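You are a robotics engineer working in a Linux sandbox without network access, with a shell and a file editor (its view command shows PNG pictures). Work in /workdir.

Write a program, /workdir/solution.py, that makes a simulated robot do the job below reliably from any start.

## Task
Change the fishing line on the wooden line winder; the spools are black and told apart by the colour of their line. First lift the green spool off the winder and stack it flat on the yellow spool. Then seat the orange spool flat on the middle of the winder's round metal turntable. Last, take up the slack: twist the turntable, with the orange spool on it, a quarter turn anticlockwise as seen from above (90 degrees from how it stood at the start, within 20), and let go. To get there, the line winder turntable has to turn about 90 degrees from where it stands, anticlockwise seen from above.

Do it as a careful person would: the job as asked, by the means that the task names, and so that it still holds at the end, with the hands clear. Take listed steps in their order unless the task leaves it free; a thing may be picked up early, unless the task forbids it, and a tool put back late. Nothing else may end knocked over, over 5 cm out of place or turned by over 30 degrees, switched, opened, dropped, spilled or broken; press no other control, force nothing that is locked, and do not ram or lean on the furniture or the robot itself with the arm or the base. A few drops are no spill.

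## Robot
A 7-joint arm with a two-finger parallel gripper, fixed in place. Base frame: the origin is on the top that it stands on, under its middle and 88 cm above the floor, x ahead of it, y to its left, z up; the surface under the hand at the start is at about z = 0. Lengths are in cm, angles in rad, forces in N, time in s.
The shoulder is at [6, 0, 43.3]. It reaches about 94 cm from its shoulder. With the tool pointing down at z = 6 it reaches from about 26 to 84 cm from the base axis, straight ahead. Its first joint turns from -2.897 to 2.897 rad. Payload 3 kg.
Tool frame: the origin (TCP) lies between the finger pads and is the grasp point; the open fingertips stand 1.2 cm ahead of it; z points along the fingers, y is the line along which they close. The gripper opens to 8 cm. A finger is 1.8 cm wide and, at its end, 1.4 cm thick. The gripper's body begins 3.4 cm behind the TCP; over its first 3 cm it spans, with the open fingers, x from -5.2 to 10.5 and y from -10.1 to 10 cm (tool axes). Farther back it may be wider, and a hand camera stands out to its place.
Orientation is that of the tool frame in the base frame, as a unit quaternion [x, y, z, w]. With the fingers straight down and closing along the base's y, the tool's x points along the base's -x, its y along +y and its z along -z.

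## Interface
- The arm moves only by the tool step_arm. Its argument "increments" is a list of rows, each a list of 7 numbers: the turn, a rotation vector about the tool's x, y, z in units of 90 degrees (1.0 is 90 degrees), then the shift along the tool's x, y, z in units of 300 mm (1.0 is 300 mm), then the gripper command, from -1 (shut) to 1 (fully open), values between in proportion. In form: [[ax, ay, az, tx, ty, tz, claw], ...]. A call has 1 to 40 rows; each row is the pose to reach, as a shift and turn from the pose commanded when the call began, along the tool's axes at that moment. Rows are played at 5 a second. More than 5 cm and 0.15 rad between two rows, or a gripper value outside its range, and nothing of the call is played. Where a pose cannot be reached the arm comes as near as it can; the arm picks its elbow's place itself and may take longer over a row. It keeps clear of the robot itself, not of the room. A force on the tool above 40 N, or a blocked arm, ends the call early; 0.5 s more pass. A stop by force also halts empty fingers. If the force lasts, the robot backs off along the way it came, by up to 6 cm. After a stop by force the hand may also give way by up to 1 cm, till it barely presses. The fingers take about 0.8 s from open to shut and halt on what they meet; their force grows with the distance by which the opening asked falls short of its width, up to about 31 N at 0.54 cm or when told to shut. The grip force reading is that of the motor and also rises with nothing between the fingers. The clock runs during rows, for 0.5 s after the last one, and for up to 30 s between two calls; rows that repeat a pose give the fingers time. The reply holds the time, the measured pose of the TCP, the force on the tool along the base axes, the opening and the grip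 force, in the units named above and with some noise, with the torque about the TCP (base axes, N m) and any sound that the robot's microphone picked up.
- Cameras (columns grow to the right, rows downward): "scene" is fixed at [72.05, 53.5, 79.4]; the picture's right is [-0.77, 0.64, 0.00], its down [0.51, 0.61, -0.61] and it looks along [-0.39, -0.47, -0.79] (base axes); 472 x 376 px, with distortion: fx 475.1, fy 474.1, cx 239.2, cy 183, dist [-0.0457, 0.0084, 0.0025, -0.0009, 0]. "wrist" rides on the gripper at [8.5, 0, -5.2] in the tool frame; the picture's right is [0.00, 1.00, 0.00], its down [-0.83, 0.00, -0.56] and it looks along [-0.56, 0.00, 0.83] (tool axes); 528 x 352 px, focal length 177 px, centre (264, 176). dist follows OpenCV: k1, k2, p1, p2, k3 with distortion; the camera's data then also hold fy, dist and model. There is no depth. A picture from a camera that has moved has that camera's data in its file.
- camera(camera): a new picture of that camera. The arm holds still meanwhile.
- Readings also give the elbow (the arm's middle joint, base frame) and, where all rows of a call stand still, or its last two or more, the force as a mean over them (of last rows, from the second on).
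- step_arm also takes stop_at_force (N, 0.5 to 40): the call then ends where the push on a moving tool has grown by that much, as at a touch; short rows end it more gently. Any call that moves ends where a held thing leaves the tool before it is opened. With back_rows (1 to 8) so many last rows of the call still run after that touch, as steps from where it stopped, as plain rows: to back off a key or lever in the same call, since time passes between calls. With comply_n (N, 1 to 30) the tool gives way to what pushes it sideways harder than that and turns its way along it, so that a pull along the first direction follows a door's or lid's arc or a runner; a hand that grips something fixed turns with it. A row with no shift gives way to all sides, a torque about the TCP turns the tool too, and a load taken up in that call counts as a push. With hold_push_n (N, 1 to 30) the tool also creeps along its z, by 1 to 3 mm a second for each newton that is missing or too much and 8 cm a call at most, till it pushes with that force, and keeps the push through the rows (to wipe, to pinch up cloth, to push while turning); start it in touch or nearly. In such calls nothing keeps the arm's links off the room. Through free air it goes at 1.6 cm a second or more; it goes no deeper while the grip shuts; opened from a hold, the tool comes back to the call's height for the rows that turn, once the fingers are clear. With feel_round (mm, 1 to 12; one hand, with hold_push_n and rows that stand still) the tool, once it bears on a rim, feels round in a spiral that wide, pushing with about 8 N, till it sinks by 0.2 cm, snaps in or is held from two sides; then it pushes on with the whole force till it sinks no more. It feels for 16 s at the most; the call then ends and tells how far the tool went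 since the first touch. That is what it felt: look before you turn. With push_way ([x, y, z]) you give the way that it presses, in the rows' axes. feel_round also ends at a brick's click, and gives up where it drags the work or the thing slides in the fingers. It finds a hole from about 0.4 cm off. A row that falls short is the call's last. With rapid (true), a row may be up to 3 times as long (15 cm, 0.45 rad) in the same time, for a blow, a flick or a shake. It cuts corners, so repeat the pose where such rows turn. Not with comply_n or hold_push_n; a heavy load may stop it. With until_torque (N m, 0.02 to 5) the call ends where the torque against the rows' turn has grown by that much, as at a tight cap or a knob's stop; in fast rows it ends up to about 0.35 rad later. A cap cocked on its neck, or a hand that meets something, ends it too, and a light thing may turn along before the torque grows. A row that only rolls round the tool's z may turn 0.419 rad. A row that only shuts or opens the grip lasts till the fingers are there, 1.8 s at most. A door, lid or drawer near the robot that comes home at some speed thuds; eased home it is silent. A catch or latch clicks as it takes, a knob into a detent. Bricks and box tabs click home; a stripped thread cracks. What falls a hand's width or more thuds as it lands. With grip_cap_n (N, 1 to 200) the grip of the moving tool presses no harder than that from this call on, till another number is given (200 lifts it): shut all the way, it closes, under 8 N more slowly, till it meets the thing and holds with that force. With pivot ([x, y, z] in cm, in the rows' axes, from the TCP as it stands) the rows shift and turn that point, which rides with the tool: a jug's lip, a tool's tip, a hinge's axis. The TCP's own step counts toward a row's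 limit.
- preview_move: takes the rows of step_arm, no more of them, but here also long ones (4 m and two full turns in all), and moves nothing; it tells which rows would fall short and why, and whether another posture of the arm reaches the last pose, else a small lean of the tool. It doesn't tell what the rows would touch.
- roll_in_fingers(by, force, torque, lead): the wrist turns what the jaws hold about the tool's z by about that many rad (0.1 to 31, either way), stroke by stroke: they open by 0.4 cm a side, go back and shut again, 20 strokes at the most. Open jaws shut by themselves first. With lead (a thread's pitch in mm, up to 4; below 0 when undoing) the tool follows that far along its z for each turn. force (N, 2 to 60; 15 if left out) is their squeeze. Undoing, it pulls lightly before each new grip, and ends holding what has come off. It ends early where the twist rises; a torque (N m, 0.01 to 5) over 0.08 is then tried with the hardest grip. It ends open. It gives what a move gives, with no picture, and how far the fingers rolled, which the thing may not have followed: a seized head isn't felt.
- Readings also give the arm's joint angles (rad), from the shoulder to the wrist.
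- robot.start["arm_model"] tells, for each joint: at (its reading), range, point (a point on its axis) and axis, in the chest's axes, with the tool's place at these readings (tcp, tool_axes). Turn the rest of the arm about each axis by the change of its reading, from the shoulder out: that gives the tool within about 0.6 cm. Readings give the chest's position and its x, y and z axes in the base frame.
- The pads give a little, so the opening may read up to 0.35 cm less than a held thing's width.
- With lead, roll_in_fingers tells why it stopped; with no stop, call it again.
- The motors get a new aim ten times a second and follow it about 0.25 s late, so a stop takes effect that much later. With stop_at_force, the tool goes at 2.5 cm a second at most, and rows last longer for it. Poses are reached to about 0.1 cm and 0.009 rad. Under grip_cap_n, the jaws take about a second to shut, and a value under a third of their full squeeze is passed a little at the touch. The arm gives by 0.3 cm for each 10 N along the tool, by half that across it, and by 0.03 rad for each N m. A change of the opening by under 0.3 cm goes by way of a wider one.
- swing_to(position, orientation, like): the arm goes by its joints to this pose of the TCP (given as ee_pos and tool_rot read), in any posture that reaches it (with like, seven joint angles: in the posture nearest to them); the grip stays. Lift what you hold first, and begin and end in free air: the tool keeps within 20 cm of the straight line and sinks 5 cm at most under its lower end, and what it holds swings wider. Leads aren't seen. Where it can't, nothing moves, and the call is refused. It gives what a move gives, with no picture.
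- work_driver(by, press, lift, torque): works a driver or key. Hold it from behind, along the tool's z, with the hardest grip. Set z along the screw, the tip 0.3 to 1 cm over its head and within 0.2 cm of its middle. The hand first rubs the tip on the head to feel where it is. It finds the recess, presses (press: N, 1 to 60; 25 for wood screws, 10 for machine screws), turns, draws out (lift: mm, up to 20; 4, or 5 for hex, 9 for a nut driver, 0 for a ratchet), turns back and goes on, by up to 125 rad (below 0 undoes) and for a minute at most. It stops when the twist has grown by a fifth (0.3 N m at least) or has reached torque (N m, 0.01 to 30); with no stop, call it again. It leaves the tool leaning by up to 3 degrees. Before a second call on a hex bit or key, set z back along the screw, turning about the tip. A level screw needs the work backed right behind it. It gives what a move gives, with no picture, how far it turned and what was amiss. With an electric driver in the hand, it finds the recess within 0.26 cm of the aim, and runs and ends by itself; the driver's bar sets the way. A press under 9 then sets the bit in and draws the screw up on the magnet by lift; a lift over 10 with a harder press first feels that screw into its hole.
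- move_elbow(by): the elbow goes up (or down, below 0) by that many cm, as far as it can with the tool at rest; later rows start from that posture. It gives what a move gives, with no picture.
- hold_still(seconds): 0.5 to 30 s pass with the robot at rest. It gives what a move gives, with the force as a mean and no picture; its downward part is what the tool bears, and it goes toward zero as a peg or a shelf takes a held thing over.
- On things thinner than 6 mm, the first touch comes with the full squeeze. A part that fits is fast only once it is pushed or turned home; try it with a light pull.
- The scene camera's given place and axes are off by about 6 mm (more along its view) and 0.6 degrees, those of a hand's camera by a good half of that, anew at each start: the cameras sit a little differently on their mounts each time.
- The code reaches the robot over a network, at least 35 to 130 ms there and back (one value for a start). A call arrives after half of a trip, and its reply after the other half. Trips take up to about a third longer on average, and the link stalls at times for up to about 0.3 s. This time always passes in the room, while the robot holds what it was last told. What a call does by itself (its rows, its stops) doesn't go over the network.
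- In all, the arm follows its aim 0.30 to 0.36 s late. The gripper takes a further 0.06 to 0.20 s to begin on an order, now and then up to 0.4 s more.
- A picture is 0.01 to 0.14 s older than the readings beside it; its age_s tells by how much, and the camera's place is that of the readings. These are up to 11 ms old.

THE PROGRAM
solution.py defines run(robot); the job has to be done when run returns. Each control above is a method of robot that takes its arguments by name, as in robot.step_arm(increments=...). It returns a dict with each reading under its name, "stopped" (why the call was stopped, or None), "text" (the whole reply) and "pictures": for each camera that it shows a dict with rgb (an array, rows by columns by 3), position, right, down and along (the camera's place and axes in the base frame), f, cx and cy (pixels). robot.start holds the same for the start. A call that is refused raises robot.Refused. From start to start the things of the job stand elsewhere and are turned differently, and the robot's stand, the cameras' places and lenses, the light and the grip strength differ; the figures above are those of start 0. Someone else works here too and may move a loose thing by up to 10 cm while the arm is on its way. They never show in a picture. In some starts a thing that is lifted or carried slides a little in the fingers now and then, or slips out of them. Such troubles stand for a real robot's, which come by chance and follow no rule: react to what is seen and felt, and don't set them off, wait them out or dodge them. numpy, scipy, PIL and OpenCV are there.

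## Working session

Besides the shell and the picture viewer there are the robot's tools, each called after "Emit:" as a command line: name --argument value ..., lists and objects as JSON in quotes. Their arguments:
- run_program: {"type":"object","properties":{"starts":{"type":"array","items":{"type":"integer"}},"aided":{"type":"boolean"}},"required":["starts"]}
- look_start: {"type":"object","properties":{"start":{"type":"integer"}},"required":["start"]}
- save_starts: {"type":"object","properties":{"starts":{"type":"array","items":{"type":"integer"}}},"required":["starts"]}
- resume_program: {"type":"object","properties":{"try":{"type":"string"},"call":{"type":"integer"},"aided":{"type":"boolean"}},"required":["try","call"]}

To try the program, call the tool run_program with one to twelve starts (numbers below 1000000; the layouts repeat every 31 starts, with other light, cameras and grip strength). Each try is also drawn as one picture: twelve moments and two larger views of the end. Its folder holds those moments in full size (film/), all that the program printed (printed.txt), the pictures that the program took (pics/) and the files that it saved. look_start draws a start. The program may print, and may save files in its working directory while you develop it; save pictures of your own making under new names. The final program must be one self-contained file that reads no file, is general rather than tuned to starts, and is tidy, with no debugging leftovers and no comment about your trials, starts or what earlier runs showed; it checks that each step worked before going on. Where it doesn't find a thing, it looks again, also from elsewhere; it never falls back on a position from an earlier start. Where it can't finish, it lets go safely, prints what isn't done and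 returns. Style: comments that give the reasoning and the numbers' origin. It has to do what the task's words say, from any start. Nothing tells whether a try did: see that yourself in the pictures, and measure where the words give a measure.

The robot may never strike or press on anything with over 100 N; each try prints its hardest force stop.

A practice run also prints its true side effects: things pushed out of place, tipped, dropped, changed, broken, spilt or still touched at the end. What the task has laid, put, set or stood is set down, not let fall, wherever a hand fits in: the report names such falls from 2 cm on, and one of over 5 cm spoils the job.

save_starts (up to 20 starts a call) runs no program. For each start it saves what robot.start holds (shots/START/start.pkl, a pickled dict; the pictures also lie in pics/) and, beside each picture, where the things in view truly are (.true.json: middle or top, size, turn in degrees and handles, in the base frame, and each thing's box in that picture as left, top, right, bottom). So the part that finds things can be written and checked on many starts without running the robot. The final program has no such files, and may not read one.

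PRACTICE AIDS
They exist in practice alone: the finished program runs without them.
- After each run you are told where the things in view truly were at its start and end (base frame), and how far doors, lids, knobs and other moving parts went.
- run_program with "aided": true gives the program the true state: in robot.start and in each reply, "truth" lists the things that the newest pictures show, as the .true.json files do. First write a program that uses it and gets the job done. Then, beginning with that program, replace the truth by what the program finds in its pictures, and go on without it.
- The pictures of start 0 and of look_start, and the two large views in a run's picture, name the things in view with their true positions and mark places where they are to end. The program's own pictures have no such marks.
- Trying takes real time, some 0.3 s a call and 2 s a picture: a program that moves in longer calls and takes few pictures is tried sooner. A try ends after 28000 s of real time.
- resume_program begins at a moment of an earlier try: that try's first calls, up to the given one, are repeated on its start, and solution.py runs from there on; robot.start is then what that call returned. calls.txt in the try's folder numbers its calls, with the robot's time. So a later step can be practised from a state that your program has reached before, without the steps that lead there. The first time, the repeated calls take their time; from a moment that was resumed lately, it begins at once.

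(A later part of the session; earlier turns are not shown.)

View /workdir/tmp/sheet0.png

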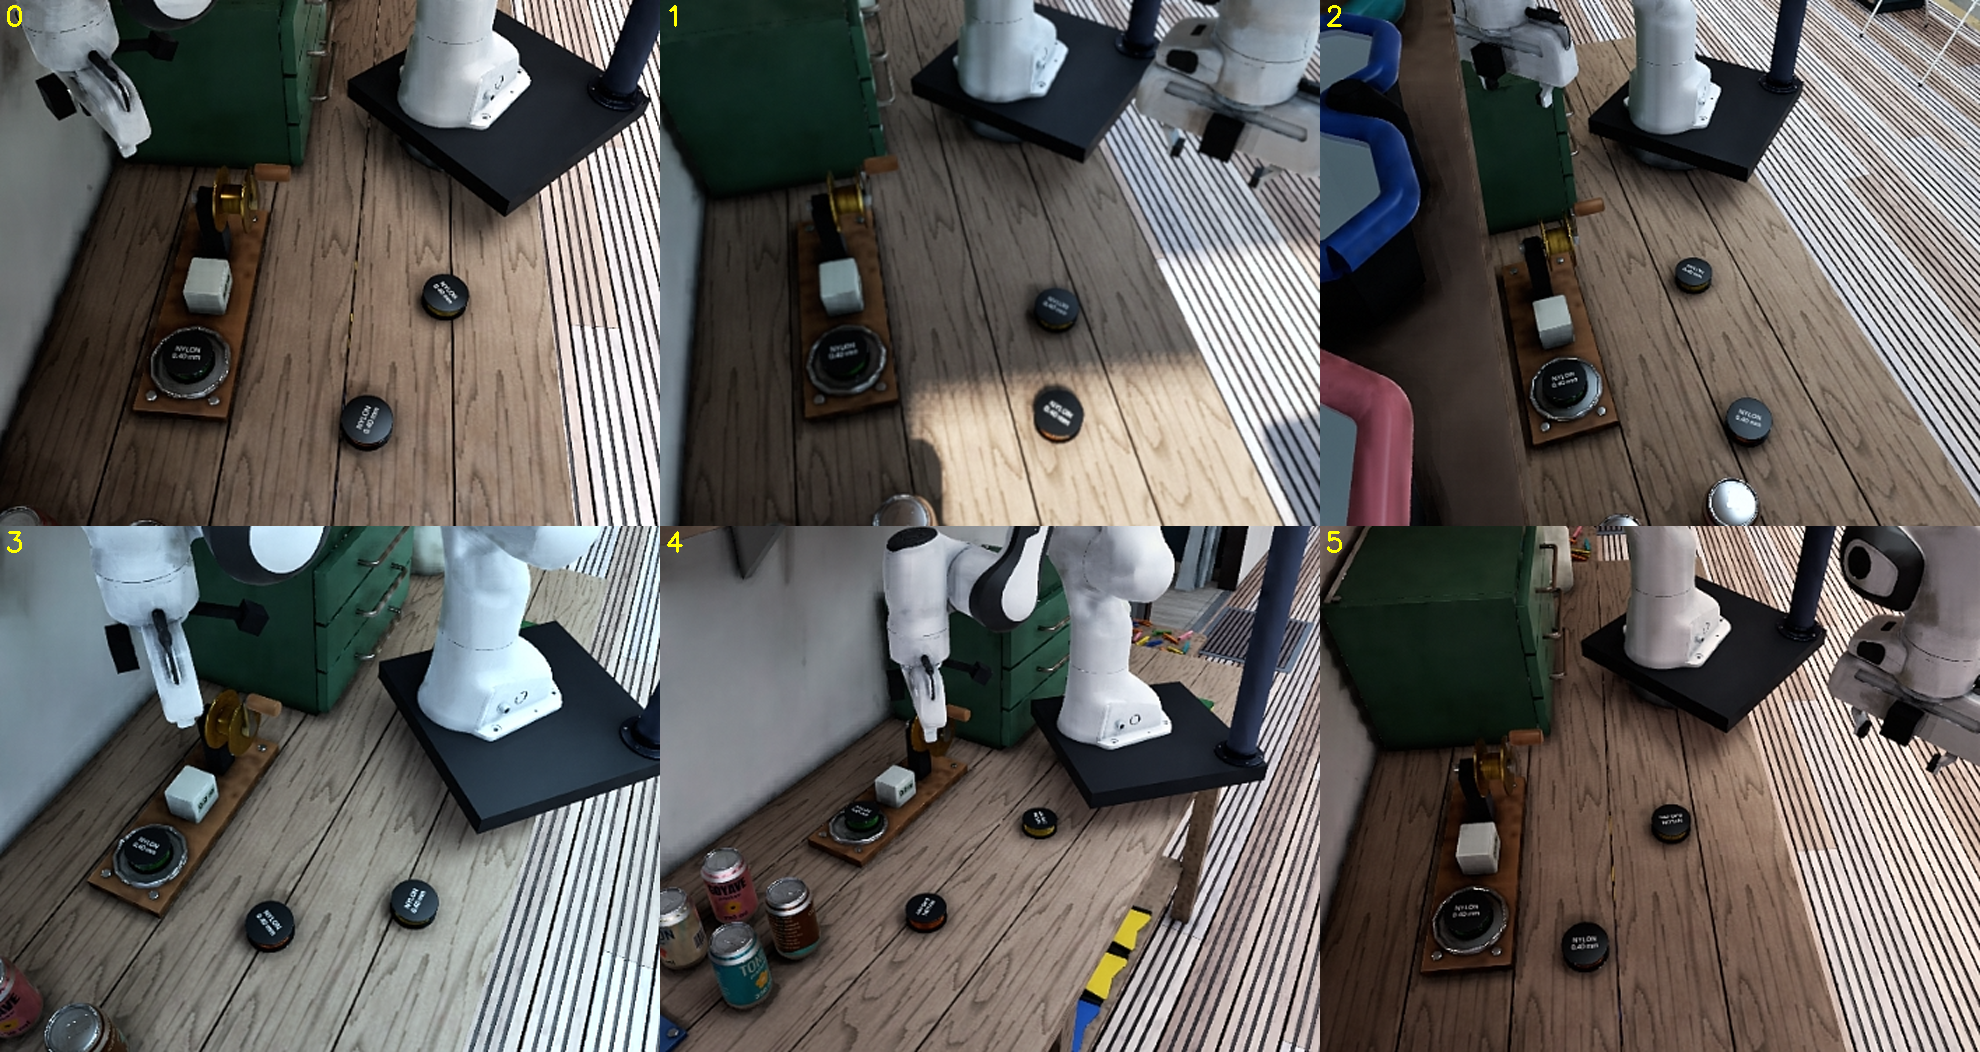

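View /workdir/tmp/sheet6.png

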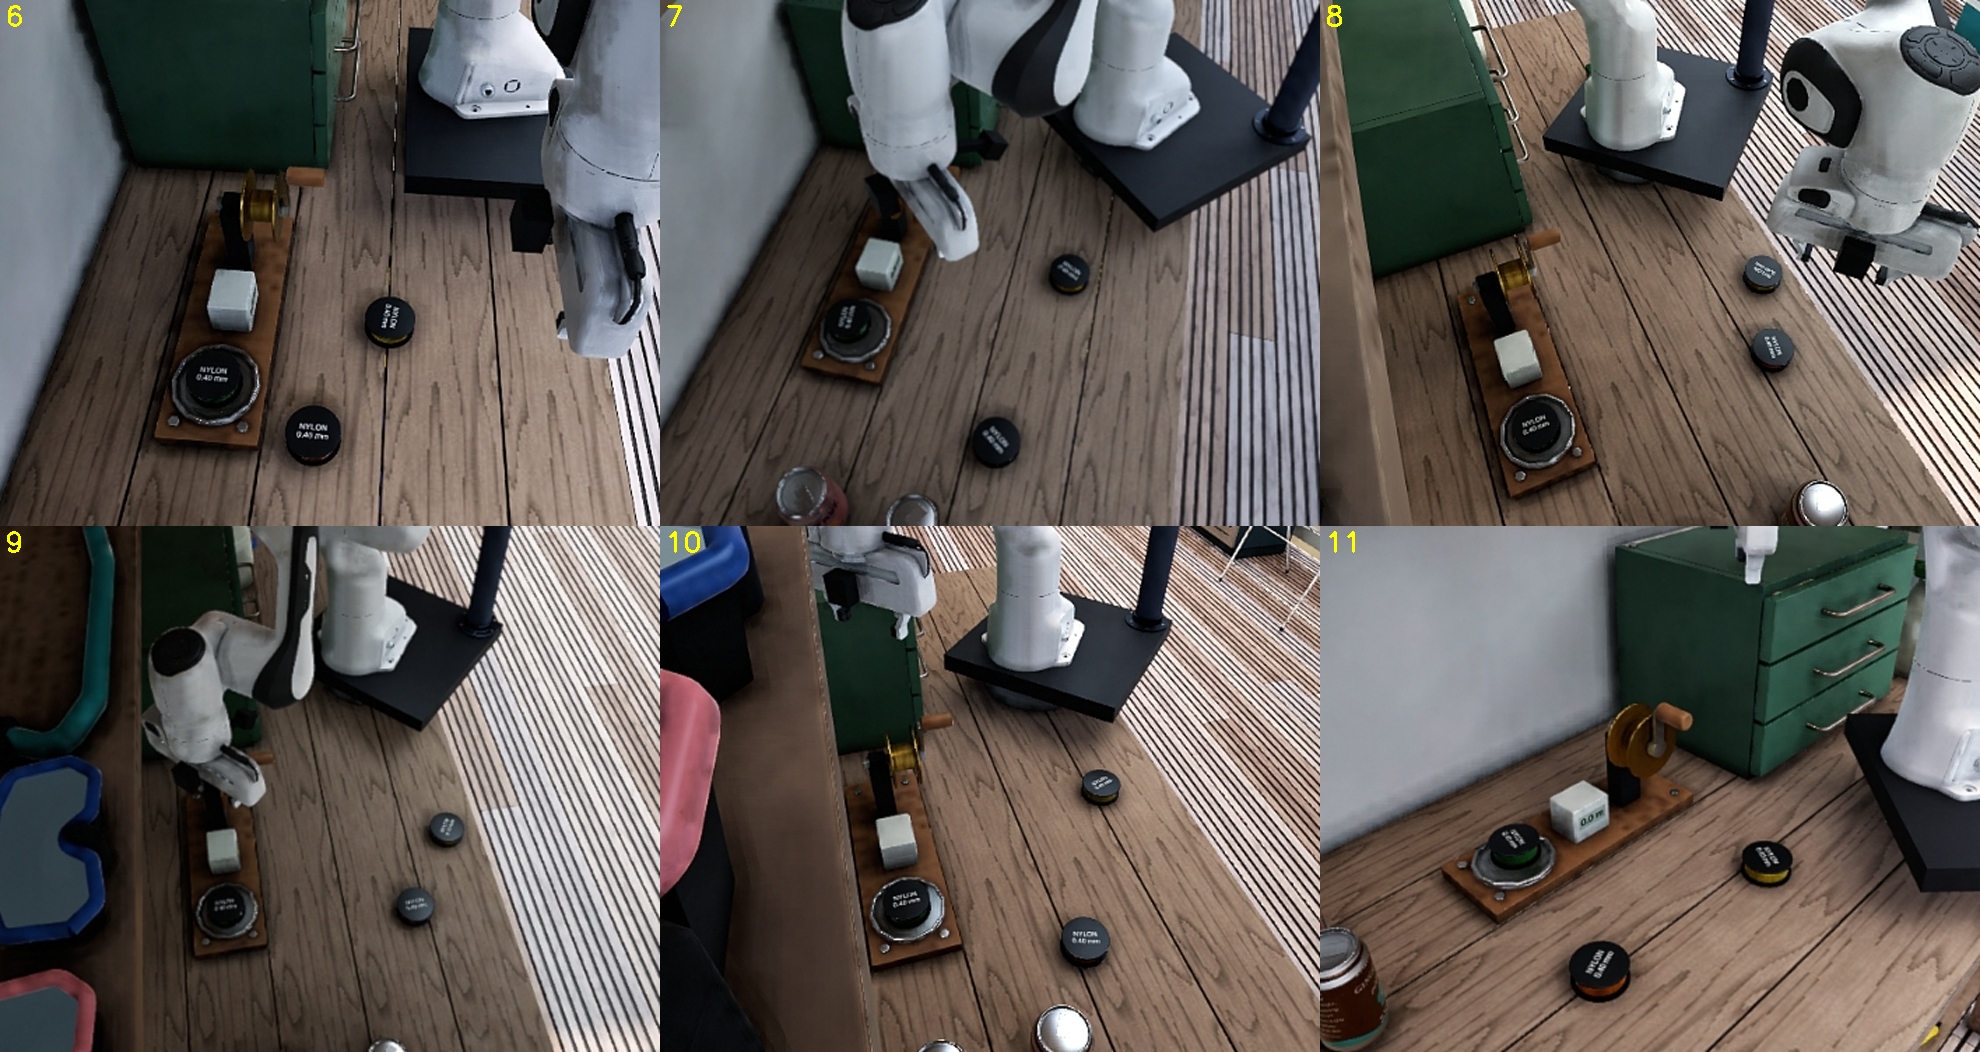

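View /workdir/tmp/sheet12.png

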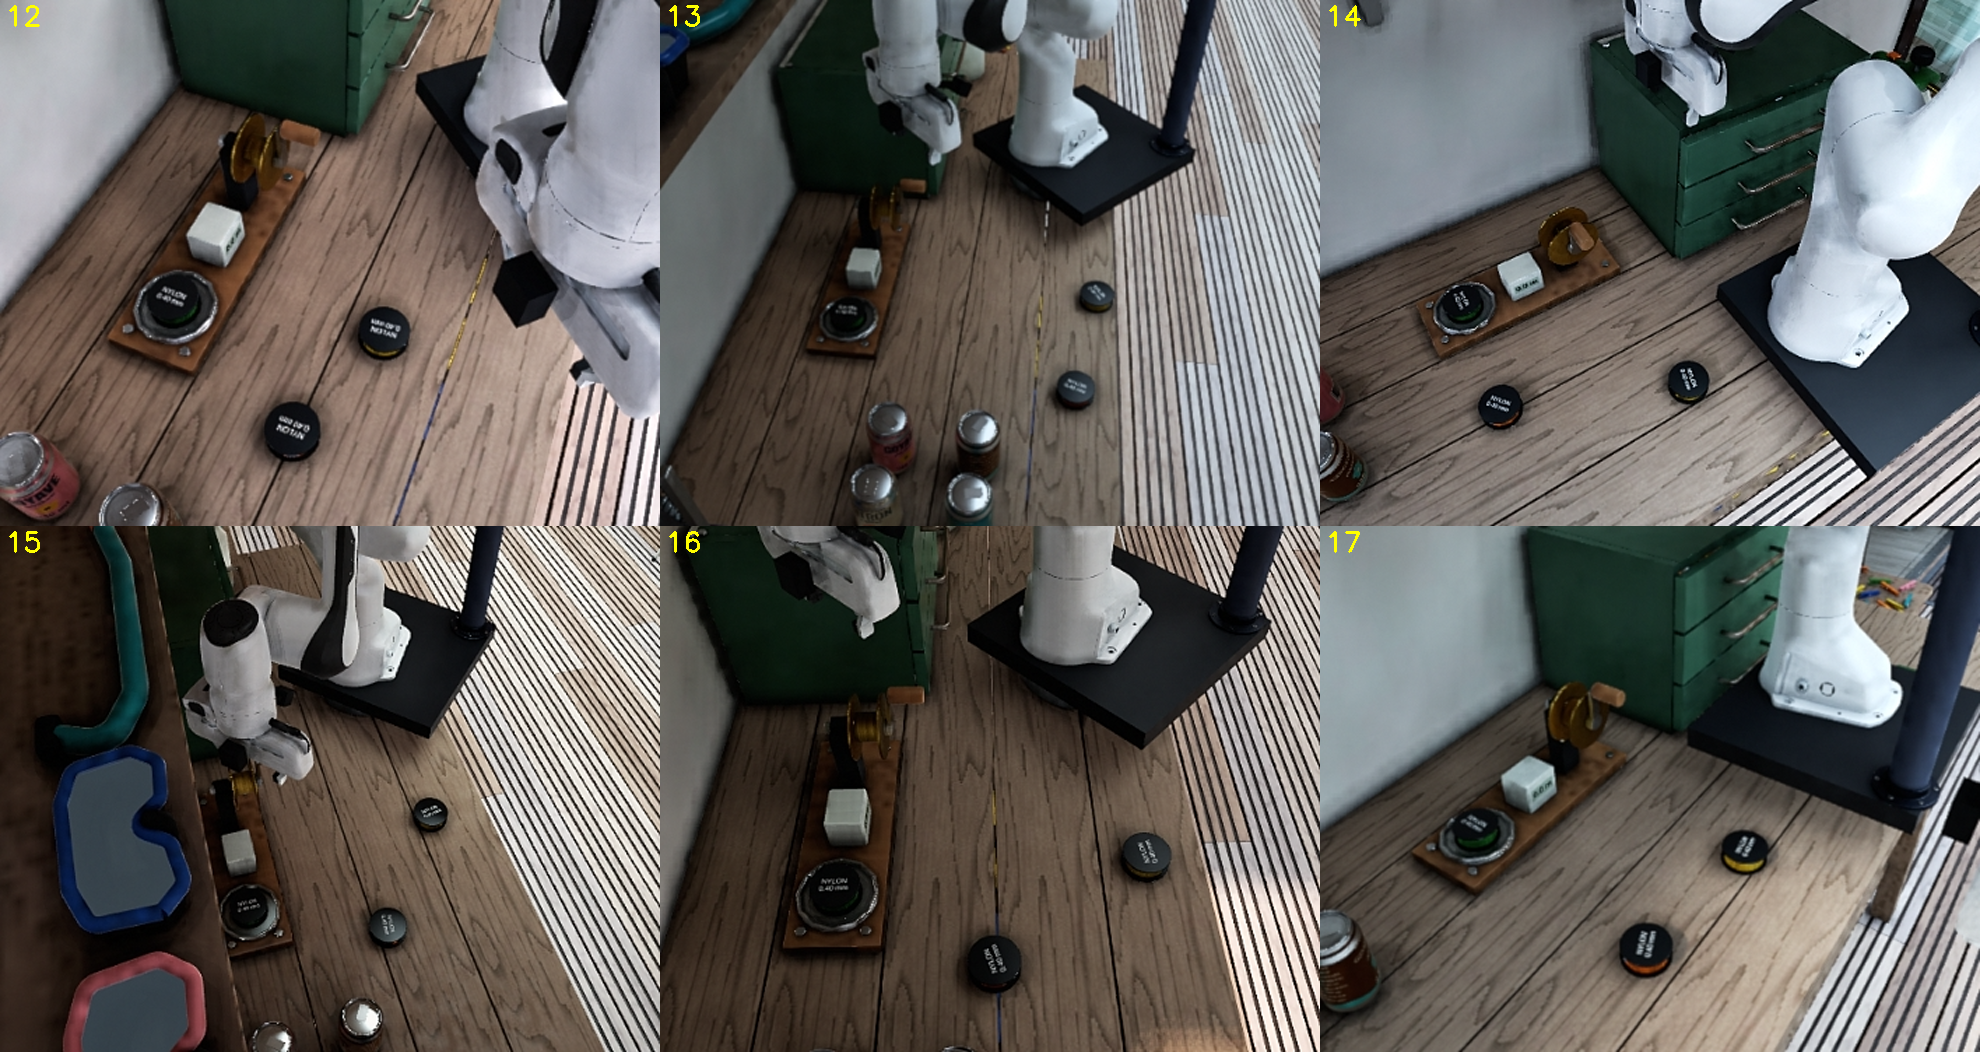

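View /workdir/tmp/sheet18.png

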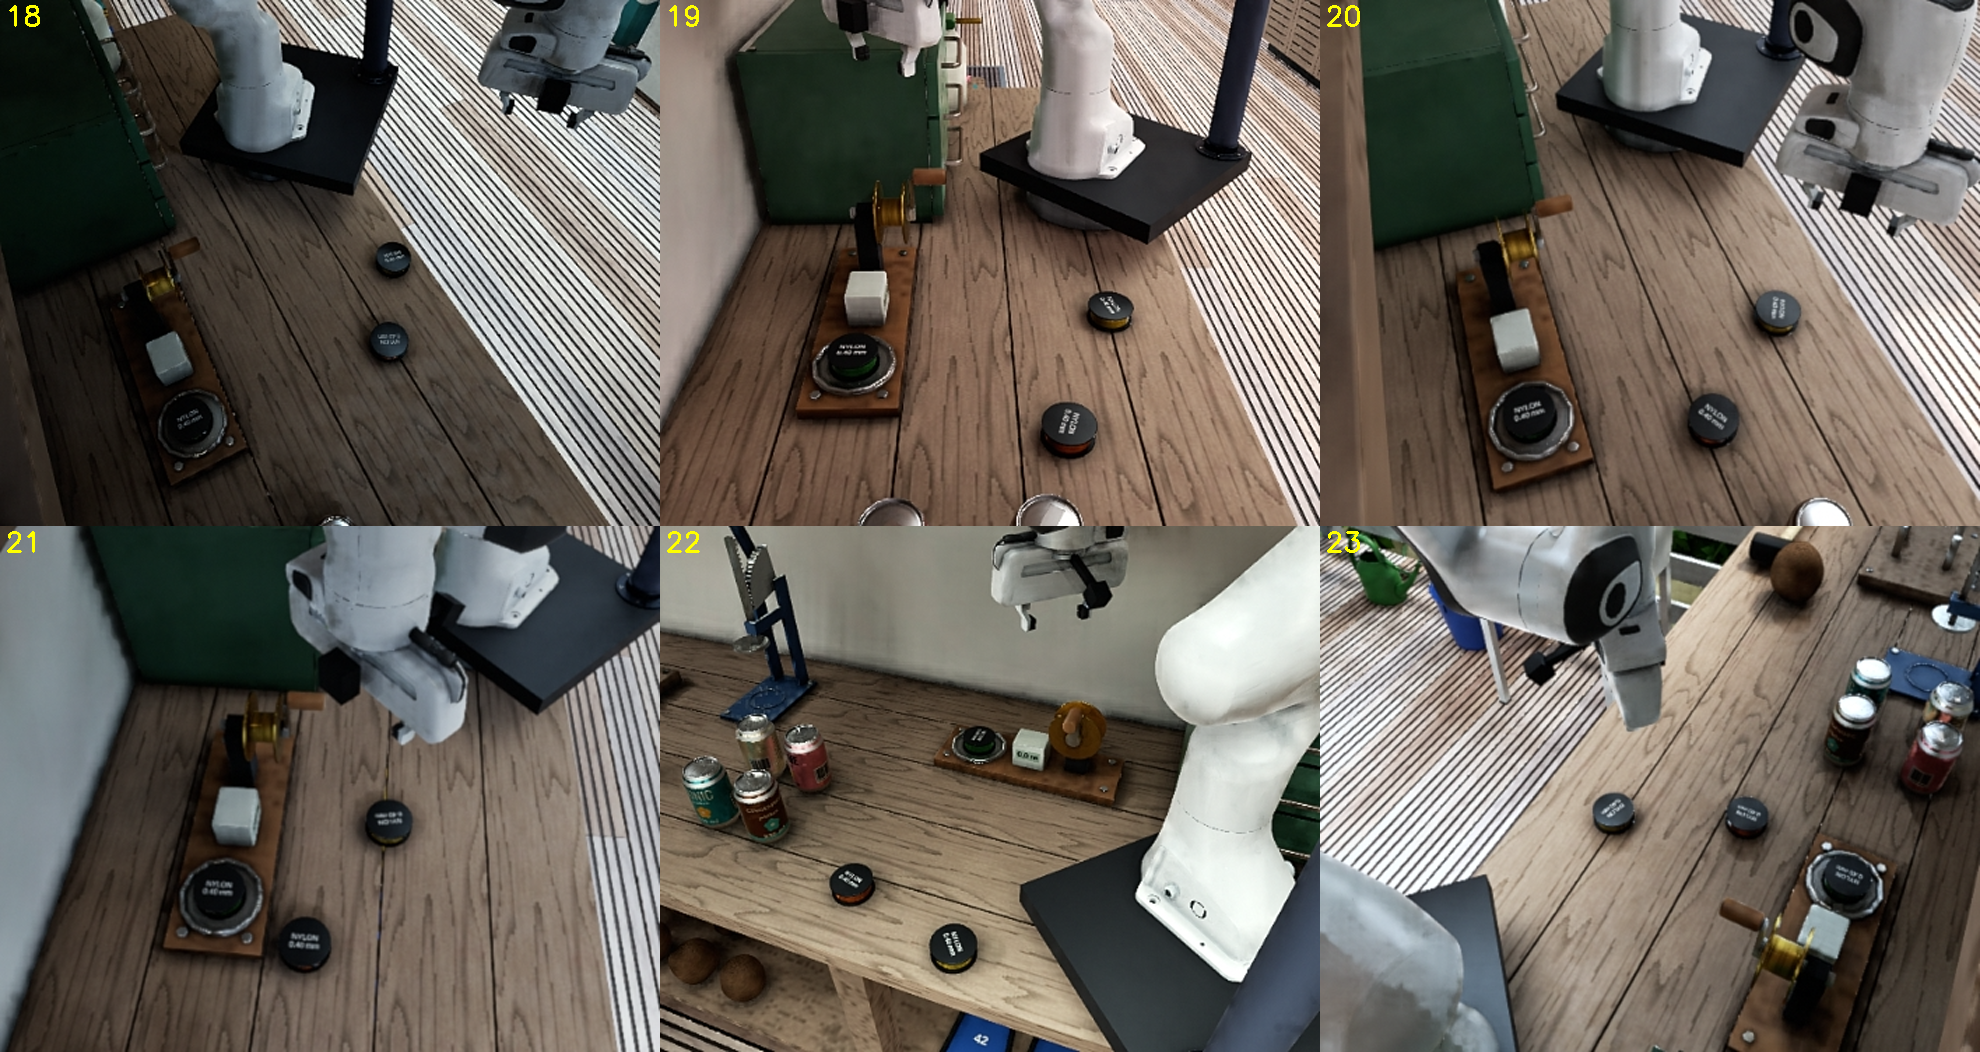

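View /workdir/tmp/sheet24.png

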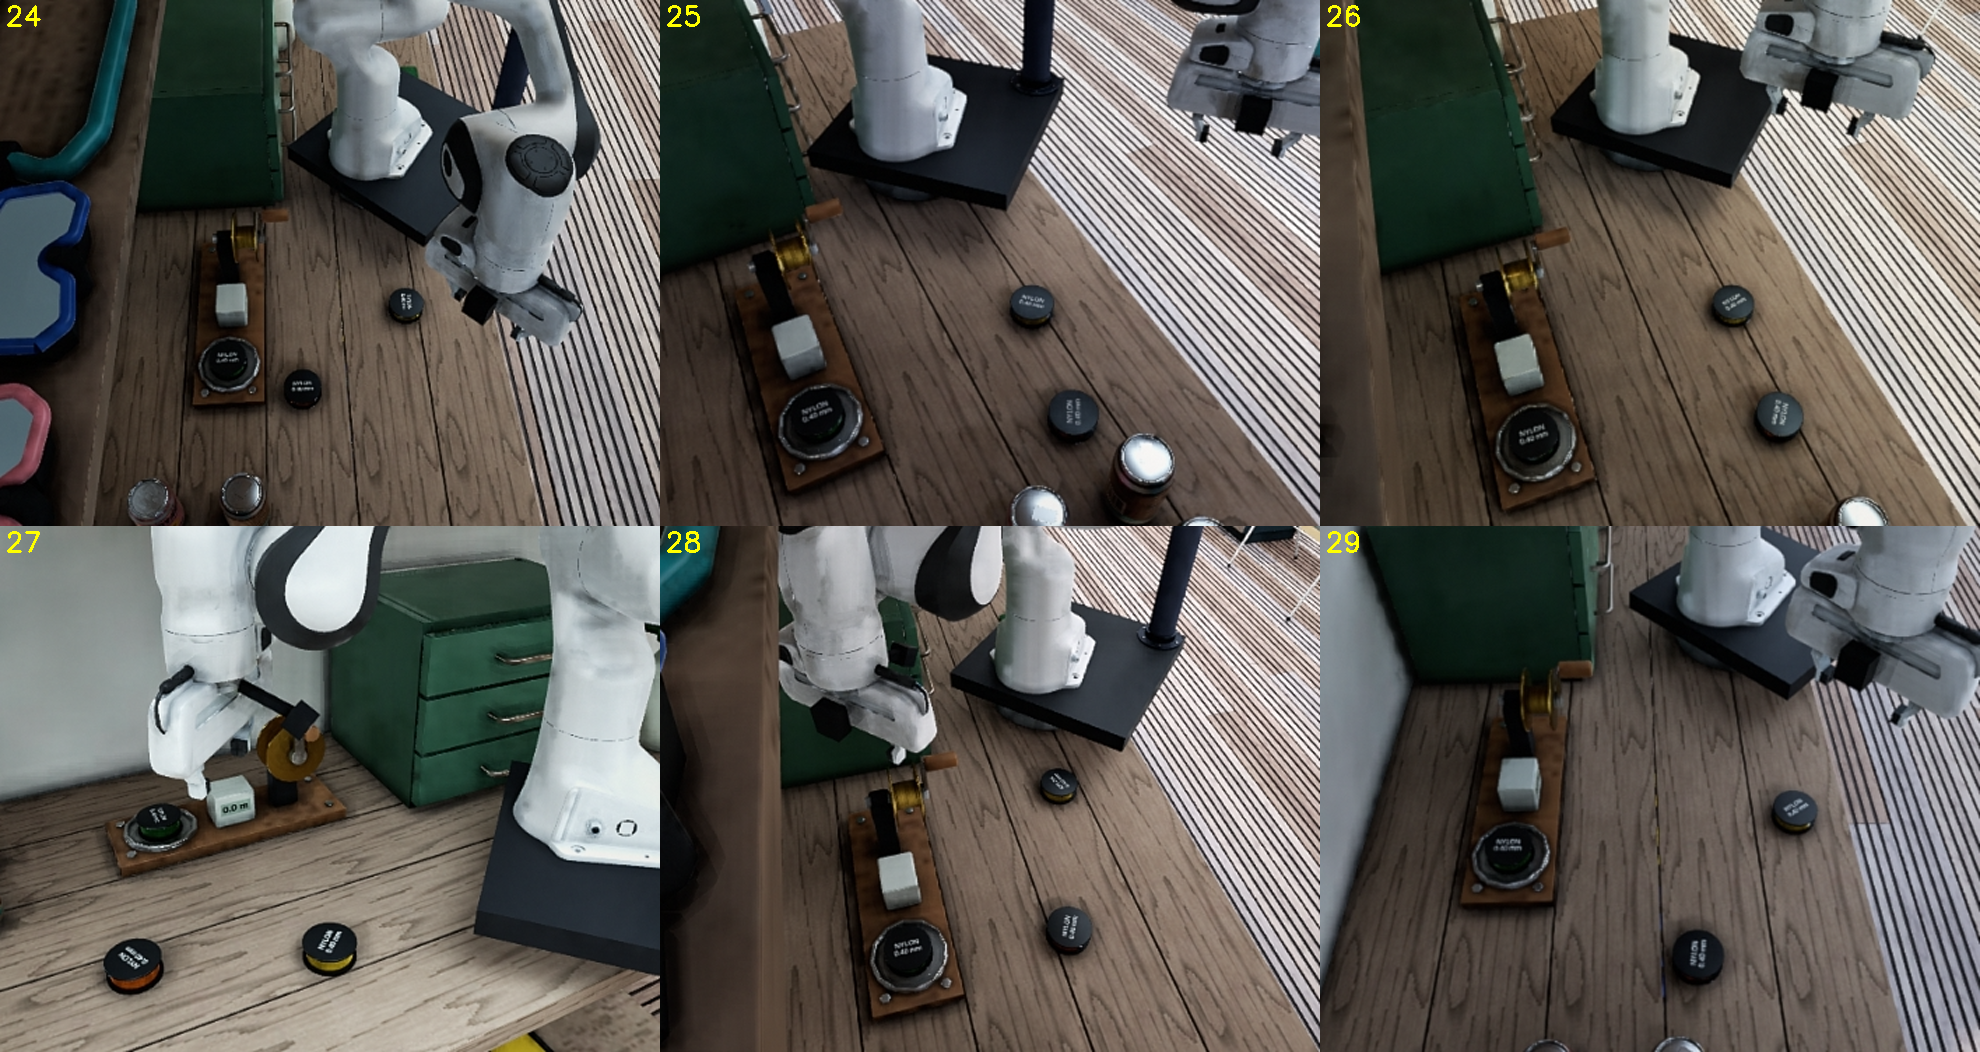

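```bash
cd /workdir; cat > tmp/base.py <<'E'
import numpy as np, pickle, time
from scipy.spatial.transform import Rotation as Rot

DOWN = Rot.from_quat([0, 1, 0, 0])
def down(cam_dir):
    return Rot.from_euler('z', cam_dir - np.pi) * DOWN

class Arm:
    def __init__(s, robot):
        s.r = robot; s.last = robot.start; s.grip = 1.0; s.log = []
    @property
    def p(s): return np.array(s.last['ee_pos'], float)
    @property
    def R(s): return Rot.from_quat(s.last['tool_rot'])
    def move(s, p=None, R=None, step=4.0, turn=0.13, hold=0, grip=None, **kw):
        if grip is not None: s.grip = grip
        p0, R0 = s.p, s.R
        d = R0.inv().apply((p0 if p is None else np.asarray(p, float)) - p0)
        rv = (R0.inv() * (R0 if R is None else R)).as_rotvec()
        n = int(max(1, np.ceil(np.linalg.norm(d) / step), np.ceil(np.linalg.norm(rv) / turn)))
        rows = [list(rv * k / n / (np.pi / 2)) + list(d * k / n / 30) + [s.grip] for k in range(1, n + 1)]
        rows += [rows[-1]] * hold
        s.last = s.r.step_arm(increments=[[float(x) for x in r] for r in rows], **kw)
        l = s.last
        print('move', None if p is None else np.round(p, 2), '->', l['ee_pos'], l['stopped'], 'F', l['ft_force'], 'T', l['torque'], 'w', l['gripper_width'], l['gripper_force'], 'j', l['joint angles'], 't', l['time_s'], list(l.get('pictures', {})))
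        return l
    def snap(s, cam='wrist', tag=''):
        r = s.r.camera(camera=cam)
        s.log.append((tag, cam, r))
        return r
    def save(s):
        pickle.dump(s.log, open('log.pkl', 'wb'))
E
cat tmp/base.py > solution.py; cat >> solution.py <<'E'

def run(robot):
    a = Arm(robot)
    tr = robot.start['truth']
    print(type(tr))
    th = tr if isinstance(tr, list) else tr['things']
    sp = [np.array(t['centre']) for t in th if t['name'] == 'line spool']
    seat = [t for t in th if 'seat' in t['name']][0]
    T = np.array(seat['top']); ua = np.radians(seat['yaw'])
    u = np.array([np.cos(ua), np.sin(ua), 0]); w = np.array([-u[1], u[0], 0])
    Z = np.array([0, 0, 1.])
    mid = T - 12 * w; mid[2] = a.p[2]
    r = a.move(mid, down(ua - np.pi / 2)); print(r['text'])
    r = a.snap(); print(r['text'], r.keys())
    a.move(T + 20 * Z - 3 * w, down(ua - np.pi / 2)); a.snap()
    a.move(T + 12 * Z, down(ua - np.pi / 2)); a.snap()
    a.move(T + 7 * Z, down(ua - np.pi / 2)); a.snap()
    g = sp[0].copy(); g[2] = 4.3
    a.move(g, down(ua - np.pi / 2), step=1, stop_at_force=8); a.snap(); a.snap('scene')
    a.move(grip=-1, hold=5); a.snap()
    a.move(g + 5 * Z, step=1.5); a.snap()
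    a.move(g + 8 * Z - 6 * w, step=1.5); a.snap()
    y = sp[1].copy(); y[2] = 12
    a.move(y, down(ua - np.pi / 2)); a.snap()
    y[2] = 7.5
    a.move(y, step=1.5); a.snap()
    y[2] = 3.9
    a.move(y, step=.4, stop_at_force=4); a.snap()
    a.move(grip=1, hold=4); a.snap()
    y[2] = 14
    a.move(y); a.snap()
    a.move(T + 12 * Z, down(ua - np.pi / 2)); a.snap()
    a.move(T + 6 * Z, down(ua - np.pi / 2)); a.snap()
    a.move(T + 12 * Z, down(ua - np.pi / 2))
    o = sp[2].copy(); o[2] = 14
    a.move(o, down(ua)); a.snap()
    o[2] = 7
    a.move(o, down(ua)); a.snap()
    o[2] = 1.9
    a.move(o, step=1, stop_at_force=8); a.snap()
    a.move(grip=-1, hold=5); a.snap()
    o[2] = 10
    a.move(o)
    a.move(T + 8 * Z, down(ua - np.pi * .72)); a.snap()
    a.move(T + 3 * Z, step=1.5); a.snap()
    a.move(T + 1.2 * Z, step=.4, stop_at_force=4); a.snap()
    for k in range(1, 5):
        r = a.move(None, down(ua - np.pi * .72 + k * np.pi / 8), turn=0.06, hold_push_n=8); print(r['text'])
        r = a.snap()
        print([t for t in r['truth'] if 'turntable' in t['name']])
    a.move(grip=1, hold=4); a.snap()
    a.move(T + 12 * Z); a.snap(); a.snap('scene')
    a.save()
E
```

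```text
(no output)
```

Emit:
run_program --starts '[0]' --aided true

```text
start 0: the program ran to its end; ended at 62 s after 60 calls; force stops 0; side effects: none; picture: runs/003_start0/film.png
truly, at the start (base frame, cm): line spool middle [60.8, 9.9, 3.5], turned 135.0 degrees; line spool middle [27.8, 23.5, 1.2], turned 84.0 degrees; line spool middle [48.4, 30.5, 1.2], turned -154.0 degrees; line winder's spool seat top [60.8, 9.9, 2.3], turned -135.0 degrees; line winder turntable middle [60.8, 9.9, 2.1], turned to -0.0 degrees (shut 0.0, open 360.0); line winder crank middle [43.9, -0.1, 14.0], turned to -0.0 degrees (shut 0.0, open 360.0); lure drawer middle [20.3, -30.2, 23.4], slid to 0.0 (shut 0.0, open 17.0); spool drawer middle [20.3, -30.2, 14.2], slid to 0.0 (shut 0.0, open 17.0)
truly, at the end (base frame, cm): line spool middle [36.0, 20.8, 1.2], turned 149.0 degrees; line spool middle [27.8, 23.5, 1.2], turned 84.0 degrees; line spool middle [61.2, 10.1, 3.5], turned 162.0 degrees; line winder's spool seat top [60.8, 9.9, 2.3], turned -49.0 degrees; line winder turntable middle [60.8, 9.9, 2.1], turned to 85.6 degrees (shut 0.0, open 360.0); line winder crank middle [43.9, -0.1, 14.0], turned to -0.0 degrees (shut 0.0, open 360.0); empty can middle [76.8, 29.3, 5.8], turned -75.0 degrees; empty can middle [86.0, 20.1, 5.8], turned -175.0 degrees; empty can middle [93.1, 27.2, 5.8], turned 135.0 degrees
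truly, parts that move: line winder turntable turns from 0 (shut) to 360 (open) degrees: -0 at the start, -0.1 to 85.6 on the way, 85.6 at the end; line winder crank turns from 0 (shut) to 360 (open) degrees: -0 at the start, -0 to -0 on the way, -0 at the end; lure drawer slides from 0 (shut) to 170 (open) mm: 0 at the start, 0 to 0 on the way, 0 at the end; spool drawer slides from 0 (shut) to 170 (open) mm: 0 at the start, 0 to 0 on the way, 0 at the end
[0.136, 0.778, 0.033, 2.068, -0.08, 0.295, 0.929] t 53.8 []
time_s: 53.8
ee_pos: [61.08, 9.97, 5.02]
tool_rot: [0.34, 0.941, 0.001, 0.001]
ft_force: [1.7, 2.2, 5.2]
torque: [0.21, -0.15, -0.01]
gripper_width: 6.19
gripper_force: 30.5
joint angles: [0.136, 0.778, 0.033, 2.068, -0.08, 0.295, 0.929]
elbow: [33.94, 4.21, 60.14]
joints allow a turn about the tool's z of: [1.92, -5.236]
chest position: [0.0, 0.0, 43.29]
chest axes: [[1.0, 0.0, 0.0001], [0.0, 1.0, 0.0], [-0.0001, 0.0, 1.0]]
[{'name': 'line winder turntable', 'centre': [60.8, 9.9, 2.1], 'moves': 'turns', 'axis': [0.0, 0.0, 1.0], 'pivot': [60.8, 9.9, 2.0], 'now': 42.9, 'shut_open': [0.0, 360.0]}]
move None -> [61.08, 9.97, 5.02] None F [1.2, 0.1, 8.7] T [0.26, -0.07, 0.03] w 6.19 30.4 j [0.059, 0.784, 0.094, 2.063, -0.215, 0.304, 0.628] t 55.9 []
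time_s: 55.9
ee_pos: [61.08, 9.97, 5.02]
tool_rot: [0.148, 0.989, 0.001, 0.0]
ft_force: [1.2, 0.1, 8.7]
torque: [0.26, -0.07, 0.03]
gripper_width: 6.19
gripper_force: 30.4
joint angles: [0.059, 0.784, 0.094, 2.063, -0.215, 0.304, 0.628]
elbow: [33.69, 2.41, 59.87]
joints allow a turn about the tool's z of: [2.269, -4.887]
chest position: [-0.01, 0.0, 43.29]
chest axes: [[1.0, 0.0, 0.0002], [0.0, 1.0, 0.0], [-0.0002, 0.0, 1.0]]
[{'name': 'line winder turntable', 'centre': [60.8, 9.9, 2.1], 'moves': 'turns', 'axis': [0.0, 0.0, 1.0], 'pivot': [60.8, 9.9, 2.0], 'now': 64.4, 'shut_open': [0.0, 360.0]}]
move None -> [61.11, 9.99, 5.0] None F [0.5, 1.9, 6.7] T [0.26, -0.06, 0.04] w 6.19 30.4 j [-0.023, 0.792, 0.161, 2.053, -0.339, 0.325, 0.321] t 58.1 []
time_s: 58.1
ee_pos: [61.11, 9.99, 5.0]
tool_rot: [-0.046, 0.999, 0.003, -0.003]
ft_force: [0.5, 1.9, 6.7]
torque: [0.26, -0.06, 0.04]
gripper_width: 6.19
gripper_force: 30.4
joint angles: [-0.023, 0.792, 0.161, 2.053, -0.339, 0.325, 0.321]
elbow: [34.42, 0.73, 59.34]
joints allow a turn about the tool's z of: [2.618, -4.538]
chest position: [-0.01, 0.0, 43.29]
chest axes: [[1.0, 0.0, 0.0002], [0.0, 1.0, 0.0], [-0.0002, 0.0, 1.0]]
[{'name': 'line winder turntable', 'centre': [60.8, 9.9, 2.1], 'moves': 'turns', 'axis': [0.0, 0.0, 1.0], 'pivot': [60.8, 9.9, 2.0], 'now': 85.6, 'shut_open': [0.0, 360.0]}]
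move None -> [61.09, 9.98, 5.01] None F [0.2, 0.4, 0.7] T [0.0, 0.0, 0.0] w 7.99 0.0 j [-0.023, 0.792, 0.161, 2.053, -0.339, 0.325, 0.319] t 60.5 []
move [60.8  9.9 14.3] -> [60.5, 9.87, 13.96] None F [-0.3, -0.6, 0.5] T [0.02, -0.01, -0.01] w 7.99 0.0 j [-0.066, 0.555, 0.222, 2.166, -0.283, 0.457, 0.288] t 61.9 []
```

```bash
cd /workdir; ls runs/003_start0 runs/003_start0/pics | head -40; grep -v '^\(time_s\|ee_pos\|tool_rot\|ft_force\|torque\|gripper\|joint\|elbow\|chest\)' runs/003_start0/printed.txt | cut -c1-230 | head -40; head -5 runs/003_start0/calls.txt
```

```text
runs/003_start0:
calls.txt
film
film.png
log.pkl
pics
printed.txt
solution.py

runs/003_start0/pics:
000_scene.json
000_scene.png
000_wrist.json
000_wrist.png
002_wrist.json
002_wrist.png
004_wrist.json
004_wrist.png
007_wrist.json
007_wrist.png
009_wrist.json
009_wrist.png
011_wrist.json
011_wrist.png
012_scene.json
012_scene.png
014_wrist.json
014_wrist.png
016_wrist.json
016_wrist.png
019_wrist.json
019_wrist.png
021_wrist.json
021_wrist.png
023_wrist.json
023_wrist.png
026_wrist.json
026_wrist.png
028_wrist.json
028_wrist.png
<class 'list'>
move [52.31 18.39 26.23] -> [52.42, 18.56, 26.45] None F [-0.2, 0.2, -0.8] T [-0.01, -0.01, -0.01] w 8.02 0.1 j [-0.143, 0.147, 0.517, 2.391, -0.134, 0.63, 1.269] t 2.3 []
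taken dict_keys(['stopped', 'text', 'taken', 'truth', 'pictures'])
move [58.68 12.02 22.3 ] -> [58.68, 11.85, 22.12] None F [-0.8, -0.2, 0.6] T [-0.01, 0.0, -0.01] w 8.02 0.1 j [-0.234, 0.351, 0.44, 2.253, -0.253, 0.585, 1.18] t 3.7 []
move [60.8  9.9 14.3] -> [60.79, 9.96, 14.44] None F [0.8, -0.2, -1.0] T [0.01, -0.01, -0.04] w 8.02 0.0 j [-0.168, 0.562, 0.316, 2.162, -0.377, 0.466, 1.218] t 5.1 []
move [60.8  9.9  9.3] -> [60.89, 9.88, 9.02] None F [-0.4, 0.0, 0.1] T [-0.03, -0.02, 0.02] w 8.02 0.2 j [-0.106, 0.695, 0.241, 2.107, -0.421, 0.386, 1.265] t 6.2 []
move [60.8  9.9  4.3] -> [60.66, 9.93, 4.34] None F [0.8, -0.2, 0.0] T [-0.01, 0.03, -0.01] w 8.02 0.0 j [-0.077, 0.812, 0.201, 2.051, -0.478, 0.325, 1.3] t 8.9 []
move None -> [60.65, 9.91, 4.34] None F [0.0, -0.6, 0.9] T [0.01, 0.02, -0.02] w 6.21 30.8 j [-0.077, 0.812, 0.201, 2.051, -0.478, 0.323, 1.3] t 11.4 []
move [60.8  9.9  9.3] -> [60.82, 9.88, 9.32] None F [0.3, 0.6, -0.2] T [0.01, -0.03, 0.02] w 6.21 31.1 j [-0.117, 0.688, 0.253, 2.11, -0.433, 0.394, 1.262] t 13.0 []
move [56.56 14.14 12.3 ] -> [56.71, 14.17, 12.41] None F [0.4, -0.9, -0.5] T [-0.01, -0.04, -0.04] w 6.21 31.0 j [-0.059, 0.557, 0.283, 2.25, -0.41, 0.384, 1.346] t 14.8 []
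move [27.8 23.5 12. ] -> [27.79, 23.58, 12.04] stopped in row 8: the held thing left the tool; the commanded pose is now the measured one F [-0.3, -0.4, -0.2] T [0.0, 0.0, 0.0] w 0.0 22.6 j [0.819, 0.278, -0.021, 2.902, -0.108, -0
move [27.8 23.5  7.5] -> [27.81, 23.49, 7.5] None F [0.0, 0.3, -0.1] T [0.04, -0.01, 0.02] w 0.0 22.7 j [0.841, 0.483, -0.038, 2.836, -0.093, -0.178, 1.689] t 19.2 []
move [27.8 23.5  3.9] -> [27.86, 23.51, 3.9] None F [0.2, 1.1, -0.7] T [-0.02, 0.0, 0.0] w 0.0 22.8 j [0.845, 0.637, -0.037, 2.77, -0.077, -0.265, 1.682] t 21.9 []
move None -> [27.85, 23.5, 3.9] None F [-0.2, -0.1, 0.6] T [-0.01, -0.05, 0.01] w 7.96 0.0 j [0.845, 0.637, -0.037, 2.77, -0.077, -0.265, 1.682] t 24.3 []
move [27.8 23.5 14. ] -> [27.62, 23.54, 13.91] None F [-0.3, -0.2, 0.3] T [0.01, 0.02, 0.02] w 7.96 0.1 j [0.813, 0.188, -0.002, 2.929, -0.059, 0.023, 1.663] t 25.7 []
move [60.8  9.9 14.3] -> [60.9, 9.62, 14.26] None F [-0.3, 0.0, -0.3] T [0.06, 0.0, -0.02] w 7.96 0.0 j [0.131, 0.536, 0.038, 2.168, -0.047, 0.442, 0.998] t 28.3 []
move [60.8  9.9  8.3] -> [60.88, 10.06, 8.38] None F [-0.2, 0.4, -0.4] T [0.0, 0.0, 0.01] w 7.96 0.2 j [0.148, 0.686, 0.026, 2.115, -0.054, 0.34, 1.004] t 29.5 []
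move [60.8  9.9 14.3] -> [60.71, 9.93, 14.22] None F [0.3, 0.0, 0.1] T [0.03, 0.02, 0.01] w 7.96 0.0 j [0.143, 0.534, 0.033, 2.175, -0.042, 0.433, 0.993] t 30.7 []
move [48.4 30.5 14. ] -> [48.4, 30.66, 14.08] None F [-0.1, 1.6, -0.4] T [-0.02, 0.01, -0.02] w 7.96 0.1 j [0.204, 0.522, 0.368, 2.269, -0.459, 0.422, 0.164] t 34.0 []
move [48.4 30.5  7. ] -> [48.52, 30.41, 6.93] None F [0.3, -1.0, -0.2] T [0.03, 0.01, 0.01] w 7.96 0.1 j [0.298, 0.703, 0.244, 2.196, -0.552, 0.298, 0.232] t 35.1 []
move [48.4 30.5  1.9] -> [48.37, 30.45, 2.14] None F [-0.2, 0.1, -0.4] T [-0.01, 0.01, 0.0] w 7.96 0.0 j [0.361, 0.829, 0.173, 2.126, -0.585, 0.229, 0.267] t 38.0 []
move None -> [48.36, 30.45, 2.13] None F [0.2, -0.3, 1.0] T [-0.03, 0.02, -0.01] w 6.2 31.3 j [0.361, 0.829, 0.173, 2.126, -0.586, 0.229, 0.267] t 40.4 []
move [48.4 30.5 10. ] -> [48.47, 30.44, 10.05] None F [0.0, 0.9, -1.1] T [-0.05, -0.01, 0.02] w 6.19 31.4 j [0.264, 0.62, 0.29, 2.238, -0.511, 0.344, 0.201] t 42.2 []
move [60.8  9.9 10.3] -> [60.6, 10.01, 10.05] None F [0.6, 0.1, 0.0] T [-0.02, 0.01, 0.0] w 6.19 30.4 j [0.304, 0.642, -0.103, 2.143, 0.171, 0.361, 1.538] t 46.5 []
move [60.8  9.9  5.3] -> [60.81, 9.82, 5.36] None F [0.3, -0.5, -1.8] T [-0.01, -0.03, 0.0] w 6.19 30.4 j [0.281, 0.768, -0.08, 2.08, 0.188, 0.295, 1.518] t 48.1 []
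move [60.8  9.9  3.5] -> [60.89, 9.85, 5.02] stopped in row 3: the force on the tool changed by as much as was asked; the commanded pose now lies on the row's line, as far along as the tool got F [-0.3, -0.5, 0.3] T [0.0, -0.02, 0
move None -> [61.07, 9.95, 5.02] None F [-0.6, -0.7, 7.9] T [0.04, -0.24, -0.04] w 6.19 30.6 j [0.199, 0.778, -0.014, 2.068, 0.059, 0.295, 1.216] t 51.6 []
[{'name': 'line winder turntable', 'centre': [60.8, 9.9, 2.1], 'moves': 'turns', 'axis': [0.0, 0.0, 1.0], 'pivot': [60.8, 9.9, 2.0], 'now': 22.0, 'shut_open': [0.0, 360.0]}]
move None -> [61.08, 9.97, 5.02] None F [1.7, 2.2, 5.2] T [0.21, -0.15, -0.01] w 6.19 30.5 j [0.136, 0.778, 0.033, 2.068, -0.08, 0.295, 0.929] t 53.8 []
[{'name': 'line winder turntable', 'centre': [60.8, 9.9, 2.1], 'moves': 'turns', 'axis': [0.0, 0.0, 1.0], 'pivot': [60.8, 9.9, 2.0], 'now': 42.9, 'shut_open': [0.0, 360.0]}]
move None -> [61.08, 9.97, 5.02] None F [1.2, 0.1, 8.7] T [0.26, -0.07, 0.03] w 6.19 30.4 j [0.059, 0.784, 0.094, 2.063, -0.215, 0.304, 0.628] t 55.9 []
[{'name': 'line winder turntable', 'centre': [60.8, 9.9, 2.1], 'moves': 'turns', 'axis': [0.0, 0.0, 1.0], 'pivot': [60.8, 9.9, 2.0], 'now': 64.4, 'shut_open': [0.0, 360.0]}]
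move None -> [61.11, 9.99, 5.0] None F [0.5, 1.9, 6.7] T [0.26, -0.06, 0.04] w 6.19 30.4 j [-0.023, 0.792, 0.161, 2.053, -0.339, 0.325, 0.321] t 58.1 []
[{'name': 'line winder turntable', 'centre': [60.8, 9.9, 2.1], 'moves': 'turns', 'axis': [0.0, 0.0, 1.0], 'pivot': [60.8, 9.9, 2.0], 'now': 85.6, 'shut_open': [0.0, 360.0]}]
move None -> [61.09, 9.98, 5.01] None F [0.2, 0.4, 0.7] T [0.0, 0.0, 0.0] w 7.99 0.0 j [-0.023, 0.792, 0.161, 2.053, -0.339, 0.325, 0.319] t 60.5 []
move [60.8  9.9 14.3] -> [60.5, 9.87, 13.96] None F [-0.3, -0.6, 0.5] T [0.02, -0.01, -0.01] w 7.99 0.0 j [-0.066, 0.555, 0.222, 2.166, -0.283, 0.457, 0.288] t 61.9 []
1 2.3 s step_arm
2 2.4 s camera
3 3.7 s step_arm
4 3.8 s camera
5 5.1 s step_arm
```

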